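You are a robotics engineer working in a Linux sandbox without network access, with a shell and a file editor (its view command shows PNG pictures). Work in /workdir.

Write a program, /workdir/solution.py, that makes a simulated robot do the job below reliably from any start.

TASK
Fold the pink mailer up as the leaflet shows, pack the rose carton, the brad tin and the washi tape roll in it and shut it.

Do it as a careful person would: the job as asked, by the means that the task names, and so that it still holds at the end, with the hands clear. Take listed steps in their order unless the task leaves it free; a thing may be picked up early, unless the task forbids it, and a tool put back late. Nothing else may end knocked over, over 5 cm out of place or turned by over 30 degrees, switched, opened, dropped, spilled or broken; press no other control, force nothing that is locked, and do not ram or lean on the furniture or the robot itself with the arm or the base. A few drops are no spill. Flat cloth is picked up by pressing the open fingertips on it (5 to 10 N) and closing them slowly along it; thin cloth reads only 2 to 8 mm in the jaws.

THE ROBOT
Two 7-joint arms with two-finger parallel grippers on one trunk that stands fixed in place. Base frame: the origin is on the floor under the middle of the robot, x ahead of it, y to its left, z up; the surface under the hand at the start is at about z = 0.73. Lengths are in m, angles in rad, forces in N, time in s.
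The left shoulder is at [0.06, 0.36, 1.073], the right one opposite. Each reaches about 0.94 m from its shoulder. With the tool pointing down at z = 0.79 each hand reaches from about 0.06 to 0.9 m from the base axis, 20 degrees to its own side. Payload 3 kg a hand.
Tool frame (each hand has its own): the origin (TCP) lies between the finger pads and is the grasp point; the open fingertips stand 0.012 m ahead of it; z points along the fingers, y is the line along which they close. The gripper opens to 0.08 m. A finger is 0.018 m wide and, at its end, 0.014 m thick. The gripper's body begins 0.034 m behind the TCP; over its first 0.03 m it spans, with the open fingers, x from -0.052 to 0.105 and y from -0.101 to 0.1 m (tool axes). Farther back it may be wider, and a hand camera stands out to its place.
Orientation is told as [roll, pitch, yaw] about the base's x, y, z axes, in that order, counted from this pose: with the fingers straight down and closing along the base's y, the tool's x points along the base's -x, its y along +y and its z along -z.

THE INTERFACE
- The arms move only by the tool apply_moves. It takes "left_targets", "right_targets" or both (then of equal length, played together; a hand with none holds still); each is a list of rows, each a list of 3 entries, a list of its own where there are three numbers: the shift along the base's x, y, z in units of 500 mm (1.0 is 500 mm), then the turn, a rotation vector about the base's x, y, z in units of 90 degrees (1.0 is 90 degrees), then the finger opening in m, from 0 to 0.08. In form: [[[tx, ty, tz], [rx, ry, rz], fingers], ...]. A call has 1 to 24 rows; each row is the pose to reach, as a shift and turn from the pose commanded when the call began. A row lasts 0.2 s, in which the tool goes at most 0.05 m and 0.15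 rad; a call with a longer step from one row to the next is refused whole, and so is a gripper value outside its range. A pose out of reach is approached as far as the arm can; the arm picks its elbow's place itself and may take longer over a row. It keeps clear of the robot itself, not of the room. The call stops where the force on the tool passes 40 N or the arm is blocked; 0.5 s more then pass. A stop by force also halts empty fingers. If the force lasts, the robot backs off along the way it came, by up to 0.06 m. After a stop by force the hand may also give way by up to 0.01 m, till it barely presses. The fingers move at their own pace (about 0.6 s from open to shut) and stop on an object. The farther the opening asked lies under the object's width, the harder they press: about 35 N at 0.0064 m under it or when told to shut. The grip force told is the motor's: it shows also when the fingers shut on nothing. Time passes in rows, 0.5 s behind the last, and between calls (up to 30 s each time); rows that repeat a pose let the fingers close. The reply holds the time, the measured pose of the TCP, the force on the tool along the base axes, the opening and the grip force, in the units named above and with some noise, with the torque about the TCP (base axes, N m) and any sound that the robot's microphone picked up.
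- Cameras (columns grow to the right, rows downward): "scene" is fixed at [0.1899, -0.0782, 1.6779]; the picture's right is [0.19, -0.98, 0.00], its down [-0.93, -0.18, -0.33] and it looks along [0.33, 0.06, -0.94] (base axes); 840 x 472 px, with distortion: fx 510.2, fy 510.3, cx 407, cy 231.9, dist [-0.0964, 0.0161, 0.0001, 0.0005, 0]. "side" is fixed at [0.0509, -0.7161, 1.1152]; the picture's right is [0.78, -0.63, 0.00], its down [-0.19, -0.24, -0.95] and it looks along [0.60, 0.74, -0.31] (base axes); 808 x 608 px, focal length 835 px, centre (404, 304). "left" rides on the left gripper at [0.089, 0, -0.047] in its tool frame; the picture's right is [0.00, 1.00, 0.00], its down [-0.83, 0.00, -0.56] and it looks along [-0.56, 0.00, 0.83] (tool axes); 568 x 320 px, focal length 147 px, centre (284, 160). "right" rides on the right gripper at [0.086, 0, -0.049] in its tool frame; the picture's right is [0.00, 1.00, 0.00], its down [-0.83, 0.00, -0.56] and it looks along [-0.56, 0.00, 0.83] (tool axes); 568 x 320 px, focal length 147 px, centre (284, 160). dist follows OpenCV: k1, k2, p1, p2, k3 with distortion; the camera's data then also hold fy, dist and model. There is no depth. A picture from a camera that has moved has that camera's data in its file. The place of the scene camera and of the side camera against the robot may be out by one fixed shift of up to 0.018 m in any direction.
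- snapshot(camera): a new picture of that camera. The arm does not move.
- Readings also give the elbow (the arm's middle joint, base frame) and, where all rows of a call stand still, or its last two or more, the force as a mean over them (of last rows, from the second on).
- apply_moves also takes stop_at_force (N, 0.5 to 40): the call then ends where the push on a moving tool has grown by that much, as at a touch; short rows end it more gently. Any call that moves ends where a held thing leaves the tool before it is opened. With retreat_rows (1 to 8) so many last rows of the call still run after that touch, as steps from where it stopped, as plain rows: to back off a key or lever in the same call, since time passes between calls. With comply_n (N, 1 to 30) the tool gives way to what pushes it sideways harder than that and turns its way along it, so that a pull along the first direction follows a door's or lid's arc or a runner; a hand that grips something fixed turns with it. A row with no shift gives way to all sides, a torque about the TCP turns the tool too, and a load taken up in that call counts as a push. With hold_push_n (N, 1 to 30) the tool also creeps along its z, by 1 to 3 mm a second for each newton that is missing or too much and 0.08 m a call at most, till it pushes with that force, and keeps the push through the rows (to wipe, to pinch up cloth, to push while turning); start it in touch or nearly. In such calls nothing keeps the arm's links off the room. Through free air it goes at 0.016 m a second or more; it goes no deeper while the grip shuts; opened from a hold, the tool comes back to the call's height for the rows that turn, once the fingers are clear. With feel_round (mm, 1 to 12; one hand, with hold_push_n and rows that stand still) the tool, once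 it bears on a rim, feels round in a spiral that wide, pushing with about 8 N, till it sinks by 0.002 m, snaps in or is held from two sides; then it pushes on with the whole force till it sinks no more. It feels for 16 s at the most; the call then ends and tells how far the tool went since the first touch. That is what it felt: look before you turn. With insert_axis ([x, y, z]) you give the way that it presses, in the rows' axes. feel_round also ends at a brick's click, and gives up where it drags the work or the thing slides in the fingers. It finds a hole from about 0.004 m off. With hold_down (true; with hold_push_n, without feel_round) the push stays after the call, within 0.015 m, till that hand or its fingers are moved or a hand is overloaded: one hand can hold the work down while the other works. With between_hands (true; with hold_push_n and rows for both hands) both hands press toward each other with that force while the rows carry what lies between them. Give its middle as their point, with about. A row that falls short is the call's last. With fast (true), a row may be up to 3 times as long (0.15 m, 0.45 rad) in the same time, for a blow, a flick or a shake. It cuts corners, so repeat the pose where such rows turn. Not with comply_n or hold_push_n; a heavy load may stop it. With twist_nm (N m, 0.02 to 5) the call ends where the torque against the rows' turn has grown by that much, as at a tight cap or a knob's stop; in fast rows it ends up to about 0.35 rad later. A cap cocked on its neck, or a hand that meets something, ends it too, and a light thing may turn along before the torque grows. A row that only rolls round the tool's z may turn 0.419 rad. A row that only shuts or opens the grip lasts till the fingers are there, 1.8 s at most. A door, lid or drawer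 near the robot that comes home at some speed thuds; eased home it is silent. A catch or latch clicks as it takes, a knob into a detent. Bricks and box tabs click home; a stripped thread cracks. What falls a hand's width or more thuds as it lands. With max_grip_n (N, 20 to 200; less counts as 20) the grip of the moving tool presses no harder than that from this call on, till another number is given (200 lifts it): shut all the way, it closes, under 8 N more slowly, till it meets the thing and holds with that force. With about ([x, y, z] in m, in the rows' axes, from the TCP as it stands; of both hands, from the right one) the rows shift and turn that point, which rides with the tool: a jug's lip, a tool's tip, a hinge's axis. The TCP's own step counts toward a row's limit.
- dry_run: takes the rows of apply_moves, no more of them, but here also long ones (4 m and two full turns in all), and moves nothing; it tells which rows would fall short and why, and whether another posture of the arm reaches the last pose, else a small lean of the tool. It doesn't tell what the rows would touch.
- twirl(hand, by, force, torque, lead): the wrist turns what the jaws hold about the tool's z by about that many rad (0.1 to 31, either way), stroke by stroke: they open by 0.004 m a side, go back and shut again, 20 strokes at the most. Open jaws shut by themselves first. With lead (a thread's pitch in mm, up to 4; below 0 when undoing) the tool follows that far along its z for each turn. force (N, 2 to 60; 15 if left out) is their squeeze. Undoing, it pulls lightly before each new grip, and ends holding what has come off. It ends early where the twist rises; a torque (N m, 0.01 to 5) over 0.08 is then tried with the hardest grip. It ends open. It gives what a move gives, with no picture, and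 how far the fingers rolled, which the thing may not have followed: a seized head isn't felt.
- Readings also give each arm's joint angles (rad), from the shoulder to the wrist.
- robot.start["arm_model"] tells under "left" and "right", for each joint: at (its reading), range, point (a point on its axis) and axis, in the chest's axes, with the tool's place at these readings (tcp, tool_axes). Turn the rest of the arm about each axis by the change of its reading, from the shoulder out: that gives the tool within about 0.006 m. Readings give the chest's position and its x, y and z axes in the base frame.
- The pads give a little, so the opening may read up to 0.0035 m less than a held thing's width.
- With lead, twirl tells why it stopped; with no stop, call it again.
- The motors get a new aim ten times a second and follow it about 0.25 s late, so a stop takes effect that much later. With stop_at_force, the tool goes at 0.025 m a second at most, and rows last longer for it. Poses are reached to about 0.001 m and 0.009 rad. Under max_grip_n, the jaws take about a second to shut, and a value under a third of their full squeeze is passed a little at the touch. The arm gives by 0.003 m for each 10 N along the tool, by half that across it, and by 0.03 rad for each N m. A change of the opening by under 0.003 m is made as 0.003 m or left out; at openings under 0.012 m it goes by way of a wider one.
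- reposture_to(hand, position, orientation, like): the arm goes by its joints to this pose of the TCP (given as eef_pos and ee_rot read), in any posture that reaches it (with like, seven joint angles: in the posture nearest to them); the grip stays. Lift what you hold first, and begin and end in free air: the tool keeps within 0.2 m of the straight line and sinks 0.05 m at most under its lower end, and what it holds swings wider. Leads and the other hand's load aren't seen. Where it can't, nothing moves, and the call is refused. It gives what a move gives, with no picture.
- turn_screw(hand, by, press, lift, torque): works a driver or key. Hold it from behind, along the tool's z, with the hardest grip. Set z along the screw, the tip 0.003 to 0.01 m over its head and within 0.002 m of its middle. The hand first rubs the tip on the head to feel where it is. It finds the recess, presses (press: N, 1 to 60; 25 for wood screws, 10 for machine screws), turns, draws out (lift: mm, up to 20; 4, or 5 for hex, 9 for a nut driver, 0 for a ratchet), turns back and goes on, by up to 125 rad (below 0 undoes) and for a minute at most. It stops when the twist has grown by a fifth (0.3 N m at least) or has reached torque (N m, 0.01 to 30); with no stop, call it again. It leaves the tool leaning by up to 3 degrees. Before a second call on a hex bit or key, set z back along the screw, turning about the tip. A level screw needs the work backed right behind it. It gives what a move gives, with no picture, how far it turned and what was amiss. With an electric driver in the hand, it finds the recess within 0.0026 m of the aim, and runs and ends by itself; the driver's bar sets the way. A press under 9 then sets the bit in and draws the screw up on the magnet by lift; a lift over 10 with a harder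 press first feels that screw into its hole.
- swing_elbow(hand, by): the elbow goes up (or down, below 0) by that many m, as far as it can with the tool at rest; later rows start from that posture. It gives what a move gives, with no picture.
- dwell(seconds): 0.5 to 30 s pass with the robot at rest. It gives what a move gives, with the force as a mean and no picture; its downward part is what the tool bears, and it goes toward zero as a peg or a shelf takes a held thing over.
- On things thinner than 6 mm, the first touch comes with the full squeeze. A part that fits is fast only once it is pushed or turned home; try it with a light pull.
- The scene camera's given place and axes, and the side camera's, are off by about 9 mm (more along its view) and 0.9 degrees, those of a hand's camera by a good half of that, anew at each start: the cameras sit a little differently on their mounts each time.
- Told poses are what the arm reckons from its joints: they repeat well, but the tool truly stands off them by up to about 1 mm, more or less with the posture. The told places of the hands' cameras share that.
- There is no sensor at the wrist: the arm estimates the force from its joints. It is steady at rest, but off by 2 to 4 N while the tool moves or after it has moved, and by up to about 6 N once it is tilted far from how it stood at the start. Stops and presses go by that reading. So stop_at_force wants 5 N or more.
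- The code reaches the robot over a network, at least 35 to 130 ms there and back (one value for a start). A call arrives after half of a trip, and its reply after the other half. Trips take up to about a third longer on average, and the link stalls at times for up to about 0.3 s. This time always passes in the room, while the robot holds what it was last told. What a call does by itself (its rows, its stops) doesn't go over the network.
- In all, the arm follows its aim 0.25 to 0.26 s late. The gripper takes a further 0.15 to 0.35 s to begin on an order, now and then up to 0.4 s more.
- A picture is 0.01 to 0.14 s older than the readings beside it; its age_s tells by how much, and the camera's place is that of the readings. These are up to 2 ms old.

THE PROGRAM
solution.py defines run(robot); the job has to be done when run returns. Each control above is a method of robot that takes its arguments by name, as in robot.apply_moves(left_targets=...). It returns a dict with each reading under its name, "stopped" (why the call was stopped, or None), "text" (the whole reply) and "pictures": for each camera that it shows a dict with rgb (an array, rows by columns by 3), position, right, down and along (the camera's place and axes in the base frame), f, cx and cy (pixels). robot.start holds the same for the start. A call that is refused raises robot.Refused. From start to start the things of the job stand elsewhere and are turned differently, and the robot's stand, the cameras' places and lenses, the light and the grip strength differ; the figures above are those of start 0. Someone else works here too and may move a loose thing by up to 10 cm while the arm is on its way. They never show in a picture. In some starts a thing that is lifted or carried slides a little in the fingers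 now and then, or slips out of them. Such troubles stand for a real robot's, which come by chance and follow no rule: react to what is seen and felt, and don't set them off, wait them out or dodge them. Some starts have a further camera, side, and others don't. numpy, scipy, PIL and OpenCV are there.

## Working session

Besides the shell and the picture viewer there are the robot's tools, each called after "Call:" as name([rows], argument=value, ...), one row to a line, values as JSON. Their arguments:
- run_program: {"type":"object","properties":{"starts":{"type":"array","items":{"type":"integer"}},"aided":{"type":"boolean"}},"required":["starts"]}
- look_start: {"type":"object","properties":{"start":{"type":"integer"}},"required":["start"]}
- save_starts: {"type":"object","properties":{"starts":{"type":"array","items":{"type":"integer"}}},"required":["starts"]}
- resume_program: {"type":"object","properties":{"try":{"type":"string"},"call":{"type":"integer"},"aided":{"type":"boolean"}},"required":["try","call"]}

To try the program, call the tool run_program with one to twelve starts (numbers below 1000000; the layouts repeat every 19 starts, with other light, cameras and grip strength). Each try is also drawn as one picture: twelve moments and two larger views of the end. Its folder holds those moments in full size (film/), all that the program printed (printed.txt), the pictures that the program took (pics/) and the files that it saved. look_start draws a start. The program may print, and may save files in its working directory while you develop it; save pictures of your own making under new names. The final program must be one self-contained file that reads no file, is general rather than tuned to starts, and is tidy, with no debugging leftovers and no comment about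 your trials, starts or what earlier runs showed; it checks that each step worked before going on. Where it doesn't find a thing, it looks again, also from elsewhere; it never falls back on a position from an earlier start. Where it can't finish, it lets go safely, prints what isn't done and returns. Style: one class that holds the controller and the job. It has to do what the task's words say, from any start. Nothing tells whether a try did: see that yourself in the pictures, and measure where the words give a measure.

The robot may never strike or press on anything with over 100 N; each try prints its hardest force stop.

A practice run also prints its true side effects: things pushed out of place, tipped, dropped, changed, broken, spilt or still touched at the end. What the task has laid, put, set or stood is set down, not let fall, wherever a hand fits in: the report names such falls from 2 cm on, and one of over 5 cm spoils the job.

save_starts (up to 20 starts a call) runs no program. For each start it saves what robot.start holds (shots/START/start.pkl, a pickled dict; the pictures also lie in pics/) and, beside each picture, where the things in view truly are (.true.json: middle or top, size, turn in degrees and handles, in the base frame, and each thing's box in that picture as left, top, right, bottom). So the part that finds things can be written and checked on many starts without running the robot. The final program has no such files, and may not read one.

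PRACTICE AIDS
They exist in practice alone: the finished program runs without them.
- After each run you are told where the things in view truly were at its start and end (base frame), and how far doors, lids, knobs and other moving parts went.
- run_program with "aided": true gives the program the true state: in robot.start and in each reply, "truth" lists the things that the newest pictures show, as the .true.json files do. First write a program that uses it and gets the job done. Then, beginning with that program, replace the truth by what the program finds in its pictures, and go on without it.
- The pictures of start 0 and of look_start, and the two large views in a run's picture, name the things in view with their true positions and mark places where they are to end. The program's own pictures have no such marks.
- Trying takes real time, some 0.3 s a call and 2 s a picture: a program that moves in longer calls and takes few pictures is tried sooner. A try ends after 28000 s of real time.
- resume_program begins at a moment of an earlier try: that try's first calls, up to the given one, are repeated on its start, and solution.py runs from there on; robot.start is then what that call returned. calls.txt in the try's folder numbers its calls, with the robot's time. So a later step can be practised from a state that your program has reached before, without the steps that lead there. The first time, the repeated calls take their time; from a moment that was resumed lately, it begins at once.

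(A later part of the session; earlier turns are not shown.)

```bash
cd /workdir; sed -n 1499p solution.py; for s in 164 169 170 161 166; do echo "#### $s"; awk '/fold the wings|fold_wings/{f=1} f' runs/077_start$s/log.txt | cut -c1-200; done
```

```text
            self.go('right', [shoving(lid, 8, 10, 105), shoving(lid, 8, 10), shoving(lid, 0, 8)], step=30)
#### 164
== #459 t=670 fold the wings
  #486 t=736 fold_wings 0.5s q=0.81  [ 463. -108.  -90.]  moved [-2.3  0.4  0.1] err [ 0.3 -0.2 -0.3] | Lwin 93 Rwin 104 | Lwin 93+5
== #486 t=736 crease the tuck
  #493 t=747 pin_box 0.3s q=0.78  [ 463. -108.  -90.]  moved [-0.3  0.2  0.3] err [ 0.3 -0.4 -0.3] |  | 
  #514 t=780 crease_tuck 0.5s q=0.69  [ 462. -107.  -91.]  moved [-1.3  1.4 -0.7] err [ 0.7 -0.8  0.1] | tuc 49 Lwin 92 Rwin 103 | tuc 49-7 Lwin 92+17 Ltop 95-5 Linn 84+6 Rwin 103+13
== #514 t=780 shut the lid
  #521 t=791 pin_box 1.6s q=0.64  [ 462. -107.  -91.]  moved [-0.7  0.8 -0.1] err [ 0.6 -0.   0.2] |  | lid -28+9 Lwin 92+17 Ltop 95-5 Linn 84+6 Rwin 103+11
   #528 STOP stopped in row 10 (left hand): the force on the tool passed its limit at 50 N (the readings are from after the stop); the commanded pose is now the me [shut_lid:1511 tuck_in:1499 _fine:17
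While trying to shut the lid: stopped in row 10 (left hand): the force on the tool passed its limit at 50 N (the readings are from after the stop); the commanded pose is now the measured one
   peek trouble #531 [32.4 39.  28.8] 0 lid -22 tuc 49 Lwin 96 Rwin 110 [1. 0. 3.] [-0. -1. -1.]
  #543 t=822 recover 0.6s q=0.78  [488. -71. -69.]  moved [25.4 36.  21.8] err [ 1.2 -0.7  0.1] | lid -34 tuc 49 Lwin 93 | Ltop 95-5 Linn 84+6
== #547 t=827 shut the lid
  #554 t=838 pin_box 0.3s q=0.83  [488. -71. -69.]  moved [-1.2  0.7 -0.1] err [-0.3 -0.3 -0.2] |  | Ltop 95-5 Linn 84+6
   peek tuck_in:1500 #564 [0.3 0.3 0.2] 0 lid 45 tuc 49 Lwin 95 Rwin 103 [ 1. -2. 18.] [ 1.  0. -1.]
   peek tuck_in:1501 #567 [ 0.3  0.3 -0.8] 0 lid 45 tuc 49 Lwin 95 Rwin 103 [ 0. -2. 18.] [ 2. -0. -0.]
   peek tuck_in:1507 #573 [-8.7 -3.7  1.2] 0 lid 77 tuc 48 Lwin 92 Rwin 103 [ 2. -1.  1.] [ 1. -2.  2.]
  #587 t=878 shut_lid 0.5s q=0.76  [471. -76. -64.]  moved [-16.7  -4.7   5.2] err [-0.2 -1.  -0.4] | lid 48 tuc 38 Lwin 92 Rwin 103 | Ltop 95-5
== #587 t=878 open the lid again
  #594 t=890 pin_box 0.3s q=0.91  [471. -76. -64.]  moved [0.2 1.  0.4] err [-0.2 -0.2 -0.2] |  | Ltop 95-5 Linn 84+6
   peek reopen_lid:1458 #602 [0.2 0.2 0.2] 0 lid -30 tuc 44 Lwin 92 Rwin 103 [ 1. -1. 17.] [ 0. -2.  1.]
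   peek reopen_lid:1459 #605 [0.2 0.2 0.2] 0 lid -6 tuc 46 Lwin 92 Rwin 103 [ 2. -1. 16.] [ 0. -1.  1.]
  #616 t=920 reopen_lid 0.5s q=0.76  [470. -75. -64.]  moved [-0.8  1.2  0.2] err [ 1.6 -0.   0.1] | lid -5 tuc 46 Lwin 92 Rwin 103 | Ltop 95-5 Linn 84+6
== #616 t=920 shut the lid
  #623 t=932 pin_box 0.3s q=0.80  [470. -75. -64.]  moved [-1.6  0.  -0.1] err [-0.2  0.1  0.4] |  | Ltop 95-5 Linn 84+6
   peek tuck_in:1500 #633 [ 0.2 -0.1 -0.4] 0 lid 45 tuc 46 Lwin 96 Rwin 103 [ 1.  0. 18.] [ 2. -1.  0.]
   peek tuck_in:1501 #636 [ 0.2 -0.1 -0.4] 0 lid 44 tuc 46 Lwin 96 Rwin 103 [ 1.  1. 18.] [ 0. -0. -0.]
   peek wedge #639 [ 0.2 -0.1 -0.4] 0 lid 48 tuc 65 Lwin 97 Rwin 103 [ 1.  0. 18.] [ 0. -2.  2.]
   peek wedge #642 [ 0.2 -0.1 -0.4] 0 lid 51 tuc 82 Lwin 98 Rwin 103 [ 1. -1. 18.] [-1. -1.  3.]
   peek wedge #645 [ 0.2 -0.1 -0.4] 0 lid 56 tuc 109 Lwin 100 Rwin 103 [ 1. -0. 18.] [-3. -2.  4.]
   peek tuck_in:1504 #648 [ 0.2 -0.1 -0.4] 0 lid 69 tuc 104 Lwin 103 Rwin 103 [ 1. -1. 18.] [1. 0. 2.]
   peek tuck_in:1505 #651 [ 0.2 -0.1 -0.4] 0 lid 74 tuc 101 Lwin 99 Rwin 103 [ 0. -2. 19.] [ 1. -1.  2.]
   peek tuck_in:1507 #657 [ 7.2  2.9 -1.4] 0 lid 82 tuc 96 Lwin 92 Rwin 103 [ 1. -1.  1.] [-0.  0. -1.]
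  #673 t=985 shut_lid 0.5s q=0.74  [476. -72. -65.]  moved [ 6.2  2.9 -1.4] err [ 0.7 -2.   0.3] | Lwin 92 Rwin 103 | Ltop 95-5 Linn 84+6
The mailer is folded, packed and shut.
#### 169
== #495 t=702 fold the wings
  #522 t=768 fold_wings 0.5s q=0.78  [ 462. -108.  -91.]  moved [-1.8  1.9 -0.9] err [ 1.  -1.9  0.4] | Lwin 92 Rwin 104 | 
== #522 t=768 crease the tuck
  #529 t=779 pin_box 0.3s q=0.73  [ 462. -108.  -91.]  moved [-1.   1.9 -0.4] err [ 1.  -2.   0.5] |  | 
  #549 t=811 crease_tuck 0.4s q=0.75  [ 462. -107.  -91.]  moved [-1.   3.  -0.5] err [ 1.  -2.2  0.6] | tuc 48 Lwin 91 Rwin 103 | Ltop 95-5 Linn 84+6
== #549 t=811 shut the lid
  #556 t=822 pin_box 1.5s q=0.64  [ 462. -107.  -91.]  moved [-1.   2.2 -0.6] err [ 1.1 -2.2  0.9] |  | Ltop 95-5 Linn 84+6
   peek tuck_in:1500 #565 [-1.1  2.2 -0.9] 0 lid 43 tuc 48 Lwin 98 Rwin 103 [-3.  2. 13.] [ 1. -1.  0.]
   peek tuck_in:1501 #568 [-1.1  2.2 -0.9] 0 lid 43 tuc 48 Lwin 98 Rwin 103 [-2.  2. 12.] [ 3. -1.  2.]
   peek tuck_in:1507 #574 [-11.1   2.2   0.1] 0 lid 77 tuc 48 Lwin 91 Rwin 103 [ 0.  0. -5.] [2. 1. 2.]
  #588 t=862 shut_lid 0.5s q=0.82  [ 445. -105.  -86.]  moved [-18.1   4.2   4.1] err [ 2.6 -1.8  0.3] | tuc 37 Lwin 91 Rwin 103 | Ltop 95-5 Linn 84+6
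== #588 t=862 open the lid again
  #595 t=872 pin_box 0.3s q=0.78  [ 445. -105.  -86.]  moved [-2.6  1.8 -0.3] err [ 1.5 -1.6 -0.2] |  | Ltop 95-5 Linn 84+6
   peek reopen_lid:1458 #603 [-1.5  0.6  0.2] 0 lid -30 tuc 42 Lwin 91 Rwin 103 [ 1. -1. 11.] [-1.  2.  1.]
   peek reopen_lid:1459 #606 [-1.5  0.6  0.2] 0 lid -6 tuc 44 Lwin 91 Rwin 103 [ 1.  0. 11.] [-1.  1. -2.]
  #617 t=900 reopen_lid 0.5s q=0.80  [ 445. -106.  -86.]  moved [-1.5  0.6  0.2] err [ 1.5 -1.3 -0.1] | tuc 44 Lwin 91 Rwin 103 | Ltop 95-5 Linn 84+6
== #617 t=900 shut the lid
  #624 t=911 pin_box 1.4s q=0.62  [ 445. -106.  -86.]  moved [-1.5  1.3  0.1] err [ 1.6 -1.3  0.1] |  | lid -6-4 Ltop 95-5 Linn 84+6
   peek tuck_in:1500 #633 [-1.6  1.3 -0.1] 0 lid 44 tuc 44 Lwin 97 Rwin 103 [ 1.  0. 11.] [ 2. -0. -2.]
   peek tuck_in:1501 #636 [-1.6  1.3 -0.1] 0 lid 43 tuc 44 Lwin 97 Rwin 103 [ 2.  0. 12.] [ 4. -0. -2.]
   peek wedge #639 [-1.6  1.3 -0.1] 0 lid 48 tuc 65 Lwin 98 Rwin 103 [ 1.  0. 12.] [-1.  2.  0.]
   peek wedge #642 [-1.6  1.3 -0.1] 0 lid 51 tuc 85 Lwin 99 Rwin 103 [ 2.  0. 11.] [-4.  1.  1.]
   peek wedge #645 [-1.6  1.3 -0.1] 0 lid 56 tuc 110 Lwin 100 Rwin 103 [ 2. -1. 11.] [-5. -0.  3.]
   peek tuck_in:1504 #648 [-1.6  1.3 -0.1] 0 lid 73 tuc 106 Lwin 97 Rwin 103 [ 1.  0. 12.] [-3.  1.  2.]
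   peek tuck_in:1505 #651 [-1.6  1.3 -0.1] 0 lid 74 tuc 101 Lwin 100 Rwin 103 [ 1.  1. 12.] [-0.  1. -0.]
   peek tuck_in:1507 #657 [ 3.4  1.3 -2.1] 0 lid 83 tuc 96 Lwin 91 Rwin 103 [-0.  1. -4.] [-2.  0. -2.]
  #673 t=963 shut_lid 0.5s q=0.72  [ 450. -105.  -88.]  moved [ 3.4  2.3 -2.1] err [ 1.  -2.1 -0.1] | Lwin 91 Rwin 103 | Ltop 95-5 Linn 84+6
The mailer is folded, packed and shut.
#### 170
== #477 t=650 fold the wings
  #504 t=714 fold_wings 0.5s q=0.77  [ 463. -191.  -90.]  moved [-0.6  1.  -0.7] err [ 0.2 -2.2 -0.2] | Lwin 94 Rwin 104 | 
== #504 t=714 crease the tuck
  #511 t=724 pin_box 0.3s q=0.76  [ 463. -191.  -90.]  moved [-0.2  2.2  0.2] err [-0.5 -2.7 -0.1] |  | Lwin 94-5
  #531 t=756 crease_tuck 0.4s q=0.76  [ 463. -190.  -90.]  moved [0.5 3.7 0.1] err [-0.2 -3.3 -0.2] | tuc 48 Lwin 94 Rwin 103 | Lwin 94-6 Lout 90-6 Ltop 95-5 Linn 84+6
== #531 t=756 shut the lid
  #538 t=766 pin_box 0.3s q=0.70  [ 463. -190.  -90.]  moved [0.2 3.3 0.2] err [-1.7 -3.  -0.1] |  | Lwin 94-6 Lout 90-7 Ltop 95-5 Linn 84+6
   peek tuck_in:1500 #547 [1.7 3.  0.1] 0 lid 44 tuc 47 Lwin 97 Rwin 103 [ 2.  0. 19.] [ 1. -0.  1.]
   peek tuck_in:1501 #550 [1.7 3.  0.1] 0 lid 44 tuc 47 Lwin 97 Rwin 103 [ 1.  1. 19.] [ 2. -2.  1.]
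   peek tuck_in:1507 #556 [-8.3  3.   0.1] 0 lid 78 tuc 47 Lwin 94 Rwin 103 [ 1. -1.  1.] [-0.  1.  3.]
  #570 t=802 shut_lid 0.5s q=0.83  [ 445. -189.  -86.]  moved [-16.3   4.    4.1] err [ 0.4 -1.4 -0.4] | tuc 36 Lwin 94 Rwin 103 | Lwin 94-6 Lout 90-6 Ltop 95-5 Linn 84+6
== #570 t=802 open the lid again
  #577 t=812 pin_box 0.3s q=0.73  [ 445. -189.  -86.]  moved [-0.4  1.4  0.4] err [-0.3 -1.1 -1.1] |  | Lwin 94-6 Lout 90-7 Ltop 95-5 Linn 84+6
   peek reopen_lid:1458 #585 [0.3 1.1 1.1] 0 lid -30 tuc 43 Lwin 94 Rwin 103 [ 1. -1. 19.] [0. 0. 2.]
   peek reopen_lid:1459 #588 [0.3 1.1 1.1] 0 lid -6 tuc 44 Lwin 94 Rwin 103 [ 2. -1. 18.] [-1.  1.  0.]
  #599 t=840 reopen_lid 0.4s q=0.75  [ 445. -188.  -86.]  moved [0.3 2.1 1.1] err [ 0.6 -2.4 -0.4] | tuc 44 Lwin 94 Rwin 103 | Lout 90-7 Ltop 95-5 Linn 84+6
== #599 t=840 shut the lid
  #606 t=850 pin_box 0.3s q=0.72  [ 445. -188.  -86.]  moved [-0.6  2.4  0.4] err [-0.4 -2.4  0.2] |  | Lout 90-7 Ltop 95-5 Linn 84+6
   peek tuck_in:1500 #614 [ 0.4  2.4 -0.2] 0 lid 45 tuc 44 Lwin 95 Rwin 103 [ 1. -0. 17.] [ 1. -1.  1.]
   peek tuck_in:1501 #617 [ 0.4  2.4 -0.2] 0 lid 44 tuc 44 Lwin 96 Rwin 103 [ 1.  0. 18.] [-1. -2.  2.]
   peek wedge #620 [ 0.4  2.4 -0.2] 0 lid 47 tuc 66 Lwin 97 Rwin 103 [ 1. -0. 17.] [-2.  1.  2.]
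   peek wedge #623 [ 0.4  2.4 -0.2] 0 lid 51 tuc 82 Lwin 98 Rwin 103 [ 1. -0. 17.] [-2. -0.  3.]
   peek wedge #626 [ 0.4  2.4 -0.2] 0 lid 55 tuc 107 Lwin 99 Rwin 103 [ 2. -2. 16.] [-4.  2.  3.]
   peek tuck_in:1504 #629 [ 0.4  2.4 -0.2] 0 lid 68 tuc 106 Lwin 109 Rwin 103 [ 1. -0. 17.] [-2.  1. 10.]
   peek tuck_in:1505 #632 [ 0.4  2.4 -0.2] 0 lid 74 tuc 100 Lwin 101 Rwin 103 [ 1.  0. 17.] [ 0. -1.  3.]
   peek tuck_in:1507 #638 [ 8.4  2.4 -1.2] 0 lid 83 tuc 96 Lwin 93 Rwin 103 [1. 0. 0.] [-0. -0.  0.]
  #654 t=898 shut_lid 0.6s q=0.76  [ 453. -188.  -88.]  moved [ 8.4  2.4 -2.2] err [ 0.8 -2.8  0.4] | Lwin 93 Rwin 103 | Lout 90-7 Ltop 95-5 Linn 84+6
The mailer is folded, packed and shut.
#### 161
== #487 t=690 fold the wings
  #514 t=756 fold_wings 0.4s q=0.77  [ 463. -252.  -90.]  moved [-1.9 -3.3  0.2] err [ 0.7 -0.6 -0. ] | Lwin 93 Rwin 104 | Lwin 93+5
== #514 t=756 crease the tuck
  #521 t=767 pin_box 0.3s q=0.70  [ 463. -252.  -90.]  moved [-0.7  0.6  0. ] err [ 0.8 -0.6  0.2] |  | 
  #544 t=804 crease_tuck 2.8s q=0.66  [ 429. -249. -129.]  moved [-34.8   3.6 -39.2] err [1.  0.3 0.3] | lid -41 tuc 47 Lwin 92 Rwin 103 | Ltop 95-5 Linn 84+6
== #544 t=804 shut the lid
  #551 t=814 pin_box 0.3s q=0.70  [ 429. -249. -129.]  moved [-1.  -0.3 -0.3] err [0.9 0.1 0.3] |  | Ltop 95-5 Linn 84+6
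   peek tuck_in:1500 #563 [-0.9 -0.1 -0.3] 0 lid 44 tuc 47 Lwin 95 Rwin 103 [ 1.  0. 19.] [ 5. -1.  2.]
   peek tuck_in:1501 #566 [-0.9 -0.1 -0.3] 0 lid 44 tuc 47 Lwin 95 Rwin 103 [ 1. -1. 19.] [ 3. -2.  2.]
   peek wedge #569 [-0.9  0.9 -0.3] 0 lid 47 tuc 66 Lwin 96 Rwin 103 [ 1.  0. 20.] [1. 1. 2.]
   peek wedge #572 [-0.9  0.9 -0.3] 0 lid 50 tuc 85 Lwin 97 Rwin 103 [ 1. -1. 19.] [-0. -1.  3.]
   peek wedge #575 [-0.9 -0.1 -0.3] 0 lid 55 tuc 112 Lwin 98 Rwin 103 [ 1.  0. 20.] [-2.  2.  4.]
   peek tuck_in:1504 #578 [-0.9  0.9 -0.3] 0 lid 72 tuc 105 Lwin 97 Rwin 103 [ 1.  2. 20.] [1. 3. 4.]
   peek tuck_in:1505 #581 [-0.9  0.9 -0.3] 0 lid 74 tuc 101 Lwin 99 Rwin 103 [ 0.  2. 20.] [ 4. -0.  1.]
   peek tuck_in:1507 #587 [ 3.1 -2.1 -1.3] 0 lid 82 tuc 97 Lwin 93 Rwin 103 [2. 3. 3.] [0. 2. 4.]
  #603 t=869 shut_lid 2.6s q=0.66  [ 433. -251. -131.]  moved [ 3.1 -2.1 -2.3] err [1.4 0.1 0.7] | Lwin 92 Rwin 103 | Ltop 95-5 Linn 84+6 Rwin 103-32
The mailer is folded, packed and shut.
#### 166
== #486 t=680 fold the wings
  #513 t=750 fold_wings 0.5s q=0.89  [ 462. -105.  -91.]  moved [-3.5 -0.6 -0.2] err [ 0.9 -0.3  0.3] | Lwin 101 Rwin 104 | 
== #513 t=750 crease the tuck
  #520 t=761 pin_box 0.3s q=0.79  [ 462. -105.  -91.]  moved [-0.9  0.3 -0.3] err [ 0.7 -0.9  0.6] |  | 
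  #541 t=794 crease_tuck 0.5s q=0.80  [ 466. -113.  -98.]  moved [ 3.3 -7.1 -7.6] err [ 1.1 -0.7  0.1] | tuc 40 Lwin 101 Rwin 84 | Ltop 95-5
== #541 t=794 shut the lid
  #548 t=804 pin_box 0.3s q=0.75  [ 466. -113.  -98.]  moved [-1.1  0.7 -0.1] err [ 1.6 -0.7  0.3] |  | Ltop 95-5 Linn 84+6
   peek tuck_in:1500 #558 [-1.6  0.7 -0.3] 0 lid 44 tuc 40 Lwin 101 Rwin 87 [ 1.  1. 18.] [ 0. -1.  0.]
   peek tuck_in:1501 #561 [-1.6  0.7 -0.3] 0 lid 43 tuc 42 Lwin 101 Rwin 87 [ 1.  1. 19.] [3. 1. 1.]
   peek wedge #564 [-1.6  0.7 -0.3] 0 lid 47 tuc 69 Lwin 101 Rwin 88 [ 1.  0. 18.] [-2.  0.  3.]
   peek wedge #567 [-1.6  0.7 -0.3] 0 lid 51 tuc 86 Lwin 101 Rwin 88 [ 1. -1. 16.] [-3. -1.  3.]
   peek wedge #570 [-1.6  0.7 -0.3] 0 lid 55 tuc 114 Lwin 101 Rwin 88 [ 1.  1. 18.] [-5. -0.  3.]
   peek tuck_in:1504 #573 [-1.6  0.7 -0.3] 0 lid 69 tuc 109 Lwin 104 Rwin 88 [ 0.  2. 18.] [-4. -2.  7.]
   peek tuck_in:1505 #576 [-1.6  0.7 -0.3] 0 lid 73 tuc 101 Lwin 102 Rwin 88 [ 0.  1. 18.] [0. 0. 3.]
   peek tuck_in:1507 #582 [ 4.4  1.7 -0.3] 0 lid 82 tuc 96 Lwin 101 Rwin 88 [1. 3. 2.] [-2.  1.  1.]
  #599 t=856 shut_lid 0.4s q=0.77  [ 473. -112.  -98.]  moved [ 5.4  1.7 -0.3] err [ 0.6 -1.5  0.1] | Lwin 101 Rwin 89 | Ltop 95-5 Linn 84+6
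The mailer is folded, packed and shut.
```

```bash
cd /workdir; cp -r src /tmp/src_077; cat /tmp/e4.py; sed -n 170,245p src_v8/6_shut.py; cat src/4_things.py; grep -n "def vantage" -A16 src/3_vision.py
```

```text
import sys,re; sys.path.insert(0,'/workdir/dev')
from sub import sub
def between(f,a,b,new):
    import glob
    f=glob.glob('/workdir/src/%s*.py'%f)[0]; s=open(f).read(); assert s.count(a)==1,(a,s.count(a)); i=s.index(a); j=s.index(b,i) if b else len(s); open(f,'w').write(s[:i]+new+s[j:])
        return axes @ (pose[0] + vec(0, 104.4, CARD / 2)) + shift, axes @ pose[1], pose[2]

    def fold_flaps(self):
        """Crease the tuck so that it stays springy, and squeeze both wings flat so that they stay square."""
        def by_wing(angle, opening=0):
            return vec(72, 0, 0) + ry(-angle) @ vec(31, 62, 0), ry(-angle) @ rz(-58) @ rx(90), opening

        def by_tuck(angle, opening=0):
            return vec(20, 99.6, 0) + rx(angle) @ vec(0, 38, 0), rx(angle + 90), opening

        def over_wing(x, z, opening):
            return touching((x, 62, z), rz(-66) @ rx(90), (-8.7, opening / 2, 11.7), opening)

        def at_edge(angle, gap=0):
            return over_wing(73.5 + 42 * cos(angle) + gap, 42 * sin(angle) - interp(angle, (47, 90), (5, 10)), 46)

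        def go(side, lid, poses, **options):
            self.go(SIDES[side], [self.on_lid(lid, pose) for pose in poses], side, **options)

        def together(paths, **options):
            self.move({SIDES[side]: [self.world(self.on_lid(*pair), side) for pair in path]
                       for side, path in paths.items()}, **options)

        def take_wing(side, lid):
            grip = self.on_lid(lid, by_wing(wings[side], 50))
            self.swing_to(SIDES[side], self.world(drawn_back(grip, 70), side), 25)
            self.go(SIDES[side], [grip], side, step=20)
            self.pinch(SIDES[side], grip, side)

        def crease_tuck(side):
            go(-side, -15, [by_wing(wings[-side])])
            self.swing_to(SIDES[side], self.world(self.on_lid(-15, drawn_back(by_tuck(0, 40), 60)), side))
            go(side, -15, [by_tuck(0, 40)], step=20)
            self.pinch(SIDES[side], self.on_lid(-15, by_tuck(0, 40)), side)
            bends = [(interp(a, (0, 84), (-15, -40)), a) for a in sweep(0, 84, 8) + [70, 56, 42]]
            together({-side: [(lid, by_wing(wings[-side])) for lid, _ in bends],
                      side: [(lid, by_tuck(a)) for lid, a in bends]})
            self.folds['tuck'], clear = 38, drawn_back(by_tuck(42, 25), 40)
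            go(side, bends[-1][0], jaws(by_tuck(42), 15, 25, 25) + [clear, shifted(clear, x=100)], step=25)

        def flatten_wing(side):
            name, first = f'{SIDES[side]} wing', 35 if wings[side] < 75 else 88
            if wings[side] < 75:
                bending = [by_wing(a) for a in sweep(wings[side], 75, 9) + [62, 49, 36]]
                leaving = jaws(by_wing(36), 15, 25, 25) + [drawn_back(by_wing(36, 25), 36), at_edge(35, 22)]
                go(side, -35, bending + leaving, step=20, turn_step=4.6)
                self.folds[name] = 35
            else:
                self.swing_to(SIDES[side], self.world(self.on_lid(-35, at_edge(first, 70)), side))
                go(side, -35, [at_edge(first, 22)], step=20)
            go(side, -35, [at_edge(first, 3)] + [at_edge(a) for a in [first] + sweep(first, 94, 7)], step=8)
            squeeze = (62, 30, 40), (54, 26, 32), (46, 20, 24), (42, 14, 17), (42, 8, 10)
            go(side, -35, [over_wing(*place) for place in squeeze] + jaws(over_wing(42, 6.5, 8), 0, 0, 0), step=5)
            if self.measured(SIDES[side])[2] < 4.3 or self.measured(SIDES[-side])[2] < 1.5:
                raise RuntimeError(f'the {name} is not squeezed against the lid')
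            self.folds[name] = 97

        wings = {side: self.folds[f'{hand} wing'] * (self.folds[f'{hand} wing'] > 12) for side, hand in SIDES.items()}
        keeper = -1 if wings[-1] < 75 else 1
        take_wing(keeper, max(self.folds['lid'], -40))
        if self.folds['tuck'] < 20:
            crease_tuck(-keeper)
        go(keeper, -35, [by_wing(wings[keeper])])
        if wings[-keeper] < 75:
            take_wing(-keeper, -35)
        flatten_wing(-keeper)
        flatten_wing(keeper)
        away = [(-35, over_wing(42, opening - 3, opening)) for opening in (20, 30, 42, 56)]
        away += [(-35, over_wing(100, 53, 56)), (-35, over_wing(160, 53, 56))]
        together(dict.fromkeys(SIDES, away), step=14)
        self.folds['lid'] = -35
        self.stand_back(*HANDS)
        self.look('lid', 'tuck', *WINGS)

    def shut_lid(self):
        """With the box pinned, swing the lid over, pinch the tuck in behind the front wall and press the lid home."""
    # ------------------------------------------------------------------ finding the three things

    def thing_scores(self, view, middle, size, height):
        """For each thing and heading, a map of how well its top fits the picture on a level plane."""
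        rgb, seen, grid = self.from_above(view, 'rgb', middle, (size, size), CELL, height)
        colour = np.log(rgb + 8)
        warm, cool = colour[..., 0] - colour[..., 1], colour[..., 2] - colour[..., 1]
        slopes = [cv2.Sobel(cv2.GaussianBlur(colour, (0, 0), .7), -1, *order) / 8 for order in ((1, 0), (0, 1))]
        inside = cv2.erode(seen.astype(np.uint8), np.ones((5, 5)))
        x, y = np.meshgrid(*[CELL * np.arange(-25, 26)] * 2)
        radius, bearing = np.hypot(x, y), np.degrees(np.arctan2(y, x))

        def edges(heading):
            across, along = (np.linalg.norm(slopes[0] * cos(angle) + slopes[1] * sin(angle), axis=2)
                             for angle in (heading, heading + 90))
            return inside * across / (across + along + .05)

        def mean_under(image, shape):
            return cv2.filter2D(image.astype(np.float32), -1, (shape / shape.sum()).astype(np.float32),
                                borderType=cv2.BORDER_CONSTANT)

        def all_of(parts):
            return np.exp(np.mean(np.log(np.clip(parts, .02, None)), 0))

        def line(distance):
            return np.exp(-.5 * distance ** 2)

        ring = all_of([mean_under(edges(heading), line(radius - 22) * (np.abs(wrap(bearing - heading)) < 15))
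                       for heading in range(0, 360, 30)])
        purple = seen & (warm + cool > .2) & (np.minimum(warm, cool) > .02)
        pale = seen & (warm + cool < .2) & (np.abs(warm) < .17) & (cool > -.3)
        scores = {'washi tape roll': [(0, ring * mean_under(purple, line(radius - 19.5)))], 'rose carton': [],
                  'brad tin': [(0, ring * mean_under(pale, np.abs(radius - 18) < 1.5))]}
        for yaw in range(0, 180, 5):
            along, across = x * cos(yaw) + y * sin(yaw), y * cos(yaw) - x * sin(yaw)
            pairs = (edges(yaw), along, 27, across, 10), (edges(yaw + 90), across, 20, along, 13)
            outline = [mean_under(image, line(out - way * reach) * (np.abs(beside - part * length) < .9 * length))
                       for image, out, reach, beside, length in pairs for way in (-1, 1) for part in (-1, 1)]
            border = (np.abs(along) < 24) & (np.abs(across) < 17) & ((np.abs(along) > 20) | (np.abs(across) > 13))
            scores['rose carton'].append((yaw, all_of(outline) * mean_under(pale, border)))
        return scores, grid

    def spot_things(self, middle, size):
        """Note the place, heading and footing of each thing that the left hand's camera shows around a place.

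        The room that the hand will need there is marked as taken."""
        view, top = self.picture('left'), 20.5
        scores, grid = self.thing_scores(view, middle, size, CARD + top)
        green = self.from_above(view, 'warm', middle, (size, size), CELL, BOARD)[0] < -.12
        eye, free = self.camera_pose(view)[0], np.ones(green.shape)
        boxed = np.linalg.norm(grid[..., :2] - self.box[:2], axis=2) < 80
        for name, least in (('washi tape roll', .5), ('rose carton', .5), ('brad tin', .42)):
            allowed = free * boxed if name in self.packed else free
            yaw, score = max(scores[name], key=lambda pair: (pair[1] * allowed).max())
            score = score * allowed
            if score.max() > least:
                distance = np.linalg.norm(grid - grid[np.unravel_index(score.argmax(), score.shape)], axis=2)
                peak = np.clip(score - .85 * score.max(), 0, None) * (distance < 4)
                place = np.tensordot(peak, grid, 2) / peak.sum()
                floor = CARD if self.inside(place) else BOARD * (green[np.abs(distance - 34) < 4].mean() > .3)
                place = eye + (place - eye) * (eye[2] - floor - top) / (eye[2] - place[2])
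                self.things[name] = vec(*place[:2], yaw, floor)
                free = free * (distance > 34)
                if not self.inside(place):
                    blocked, table = self.obstacles
                    blocked[np.all(np.abs(table[..., :2] - place[:2] + (45, 0)) < (75, 25), 2)] = 1
73:    def vantage(self, hand, middle, apart=125, height=200, turn=0):
74-        """A pose from which a hand's camera looks in at a place from that hand's side."""
75-        sign = 1 if hand == 'left' else -1
76-        heading = rz(sign * (90 + turn))
77-        place = vec(middle[0], middle[1] + sign * apart, height) + heading @ vec(50, 0, 0)
78-        return place, heading @ ry(13) @ rz(180) @ DOWN, 80
79-
80-    # ------------------------------------------------------------------ the mailer's model in pictures
81-
82-    @staticmethod
83-    def sample_pattern():
84-        """A map of the flat blank by panel number, and points along the panels' rims with their outward normals."""
85-        pattern, rim = np.zeros((600, 600), np.uint8), []
86-        for number, (_, _, _, outline) in enumerate(PANELS.values()):
87-            corners = np.array(outline, float)
88-            cv2.fillPoly(pattern, [np.round(corners + 300).astype(np.int32)], number + 1)
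89-            way = np.sign(cv2.contourArea(corners.astype(np.float32), True))
```

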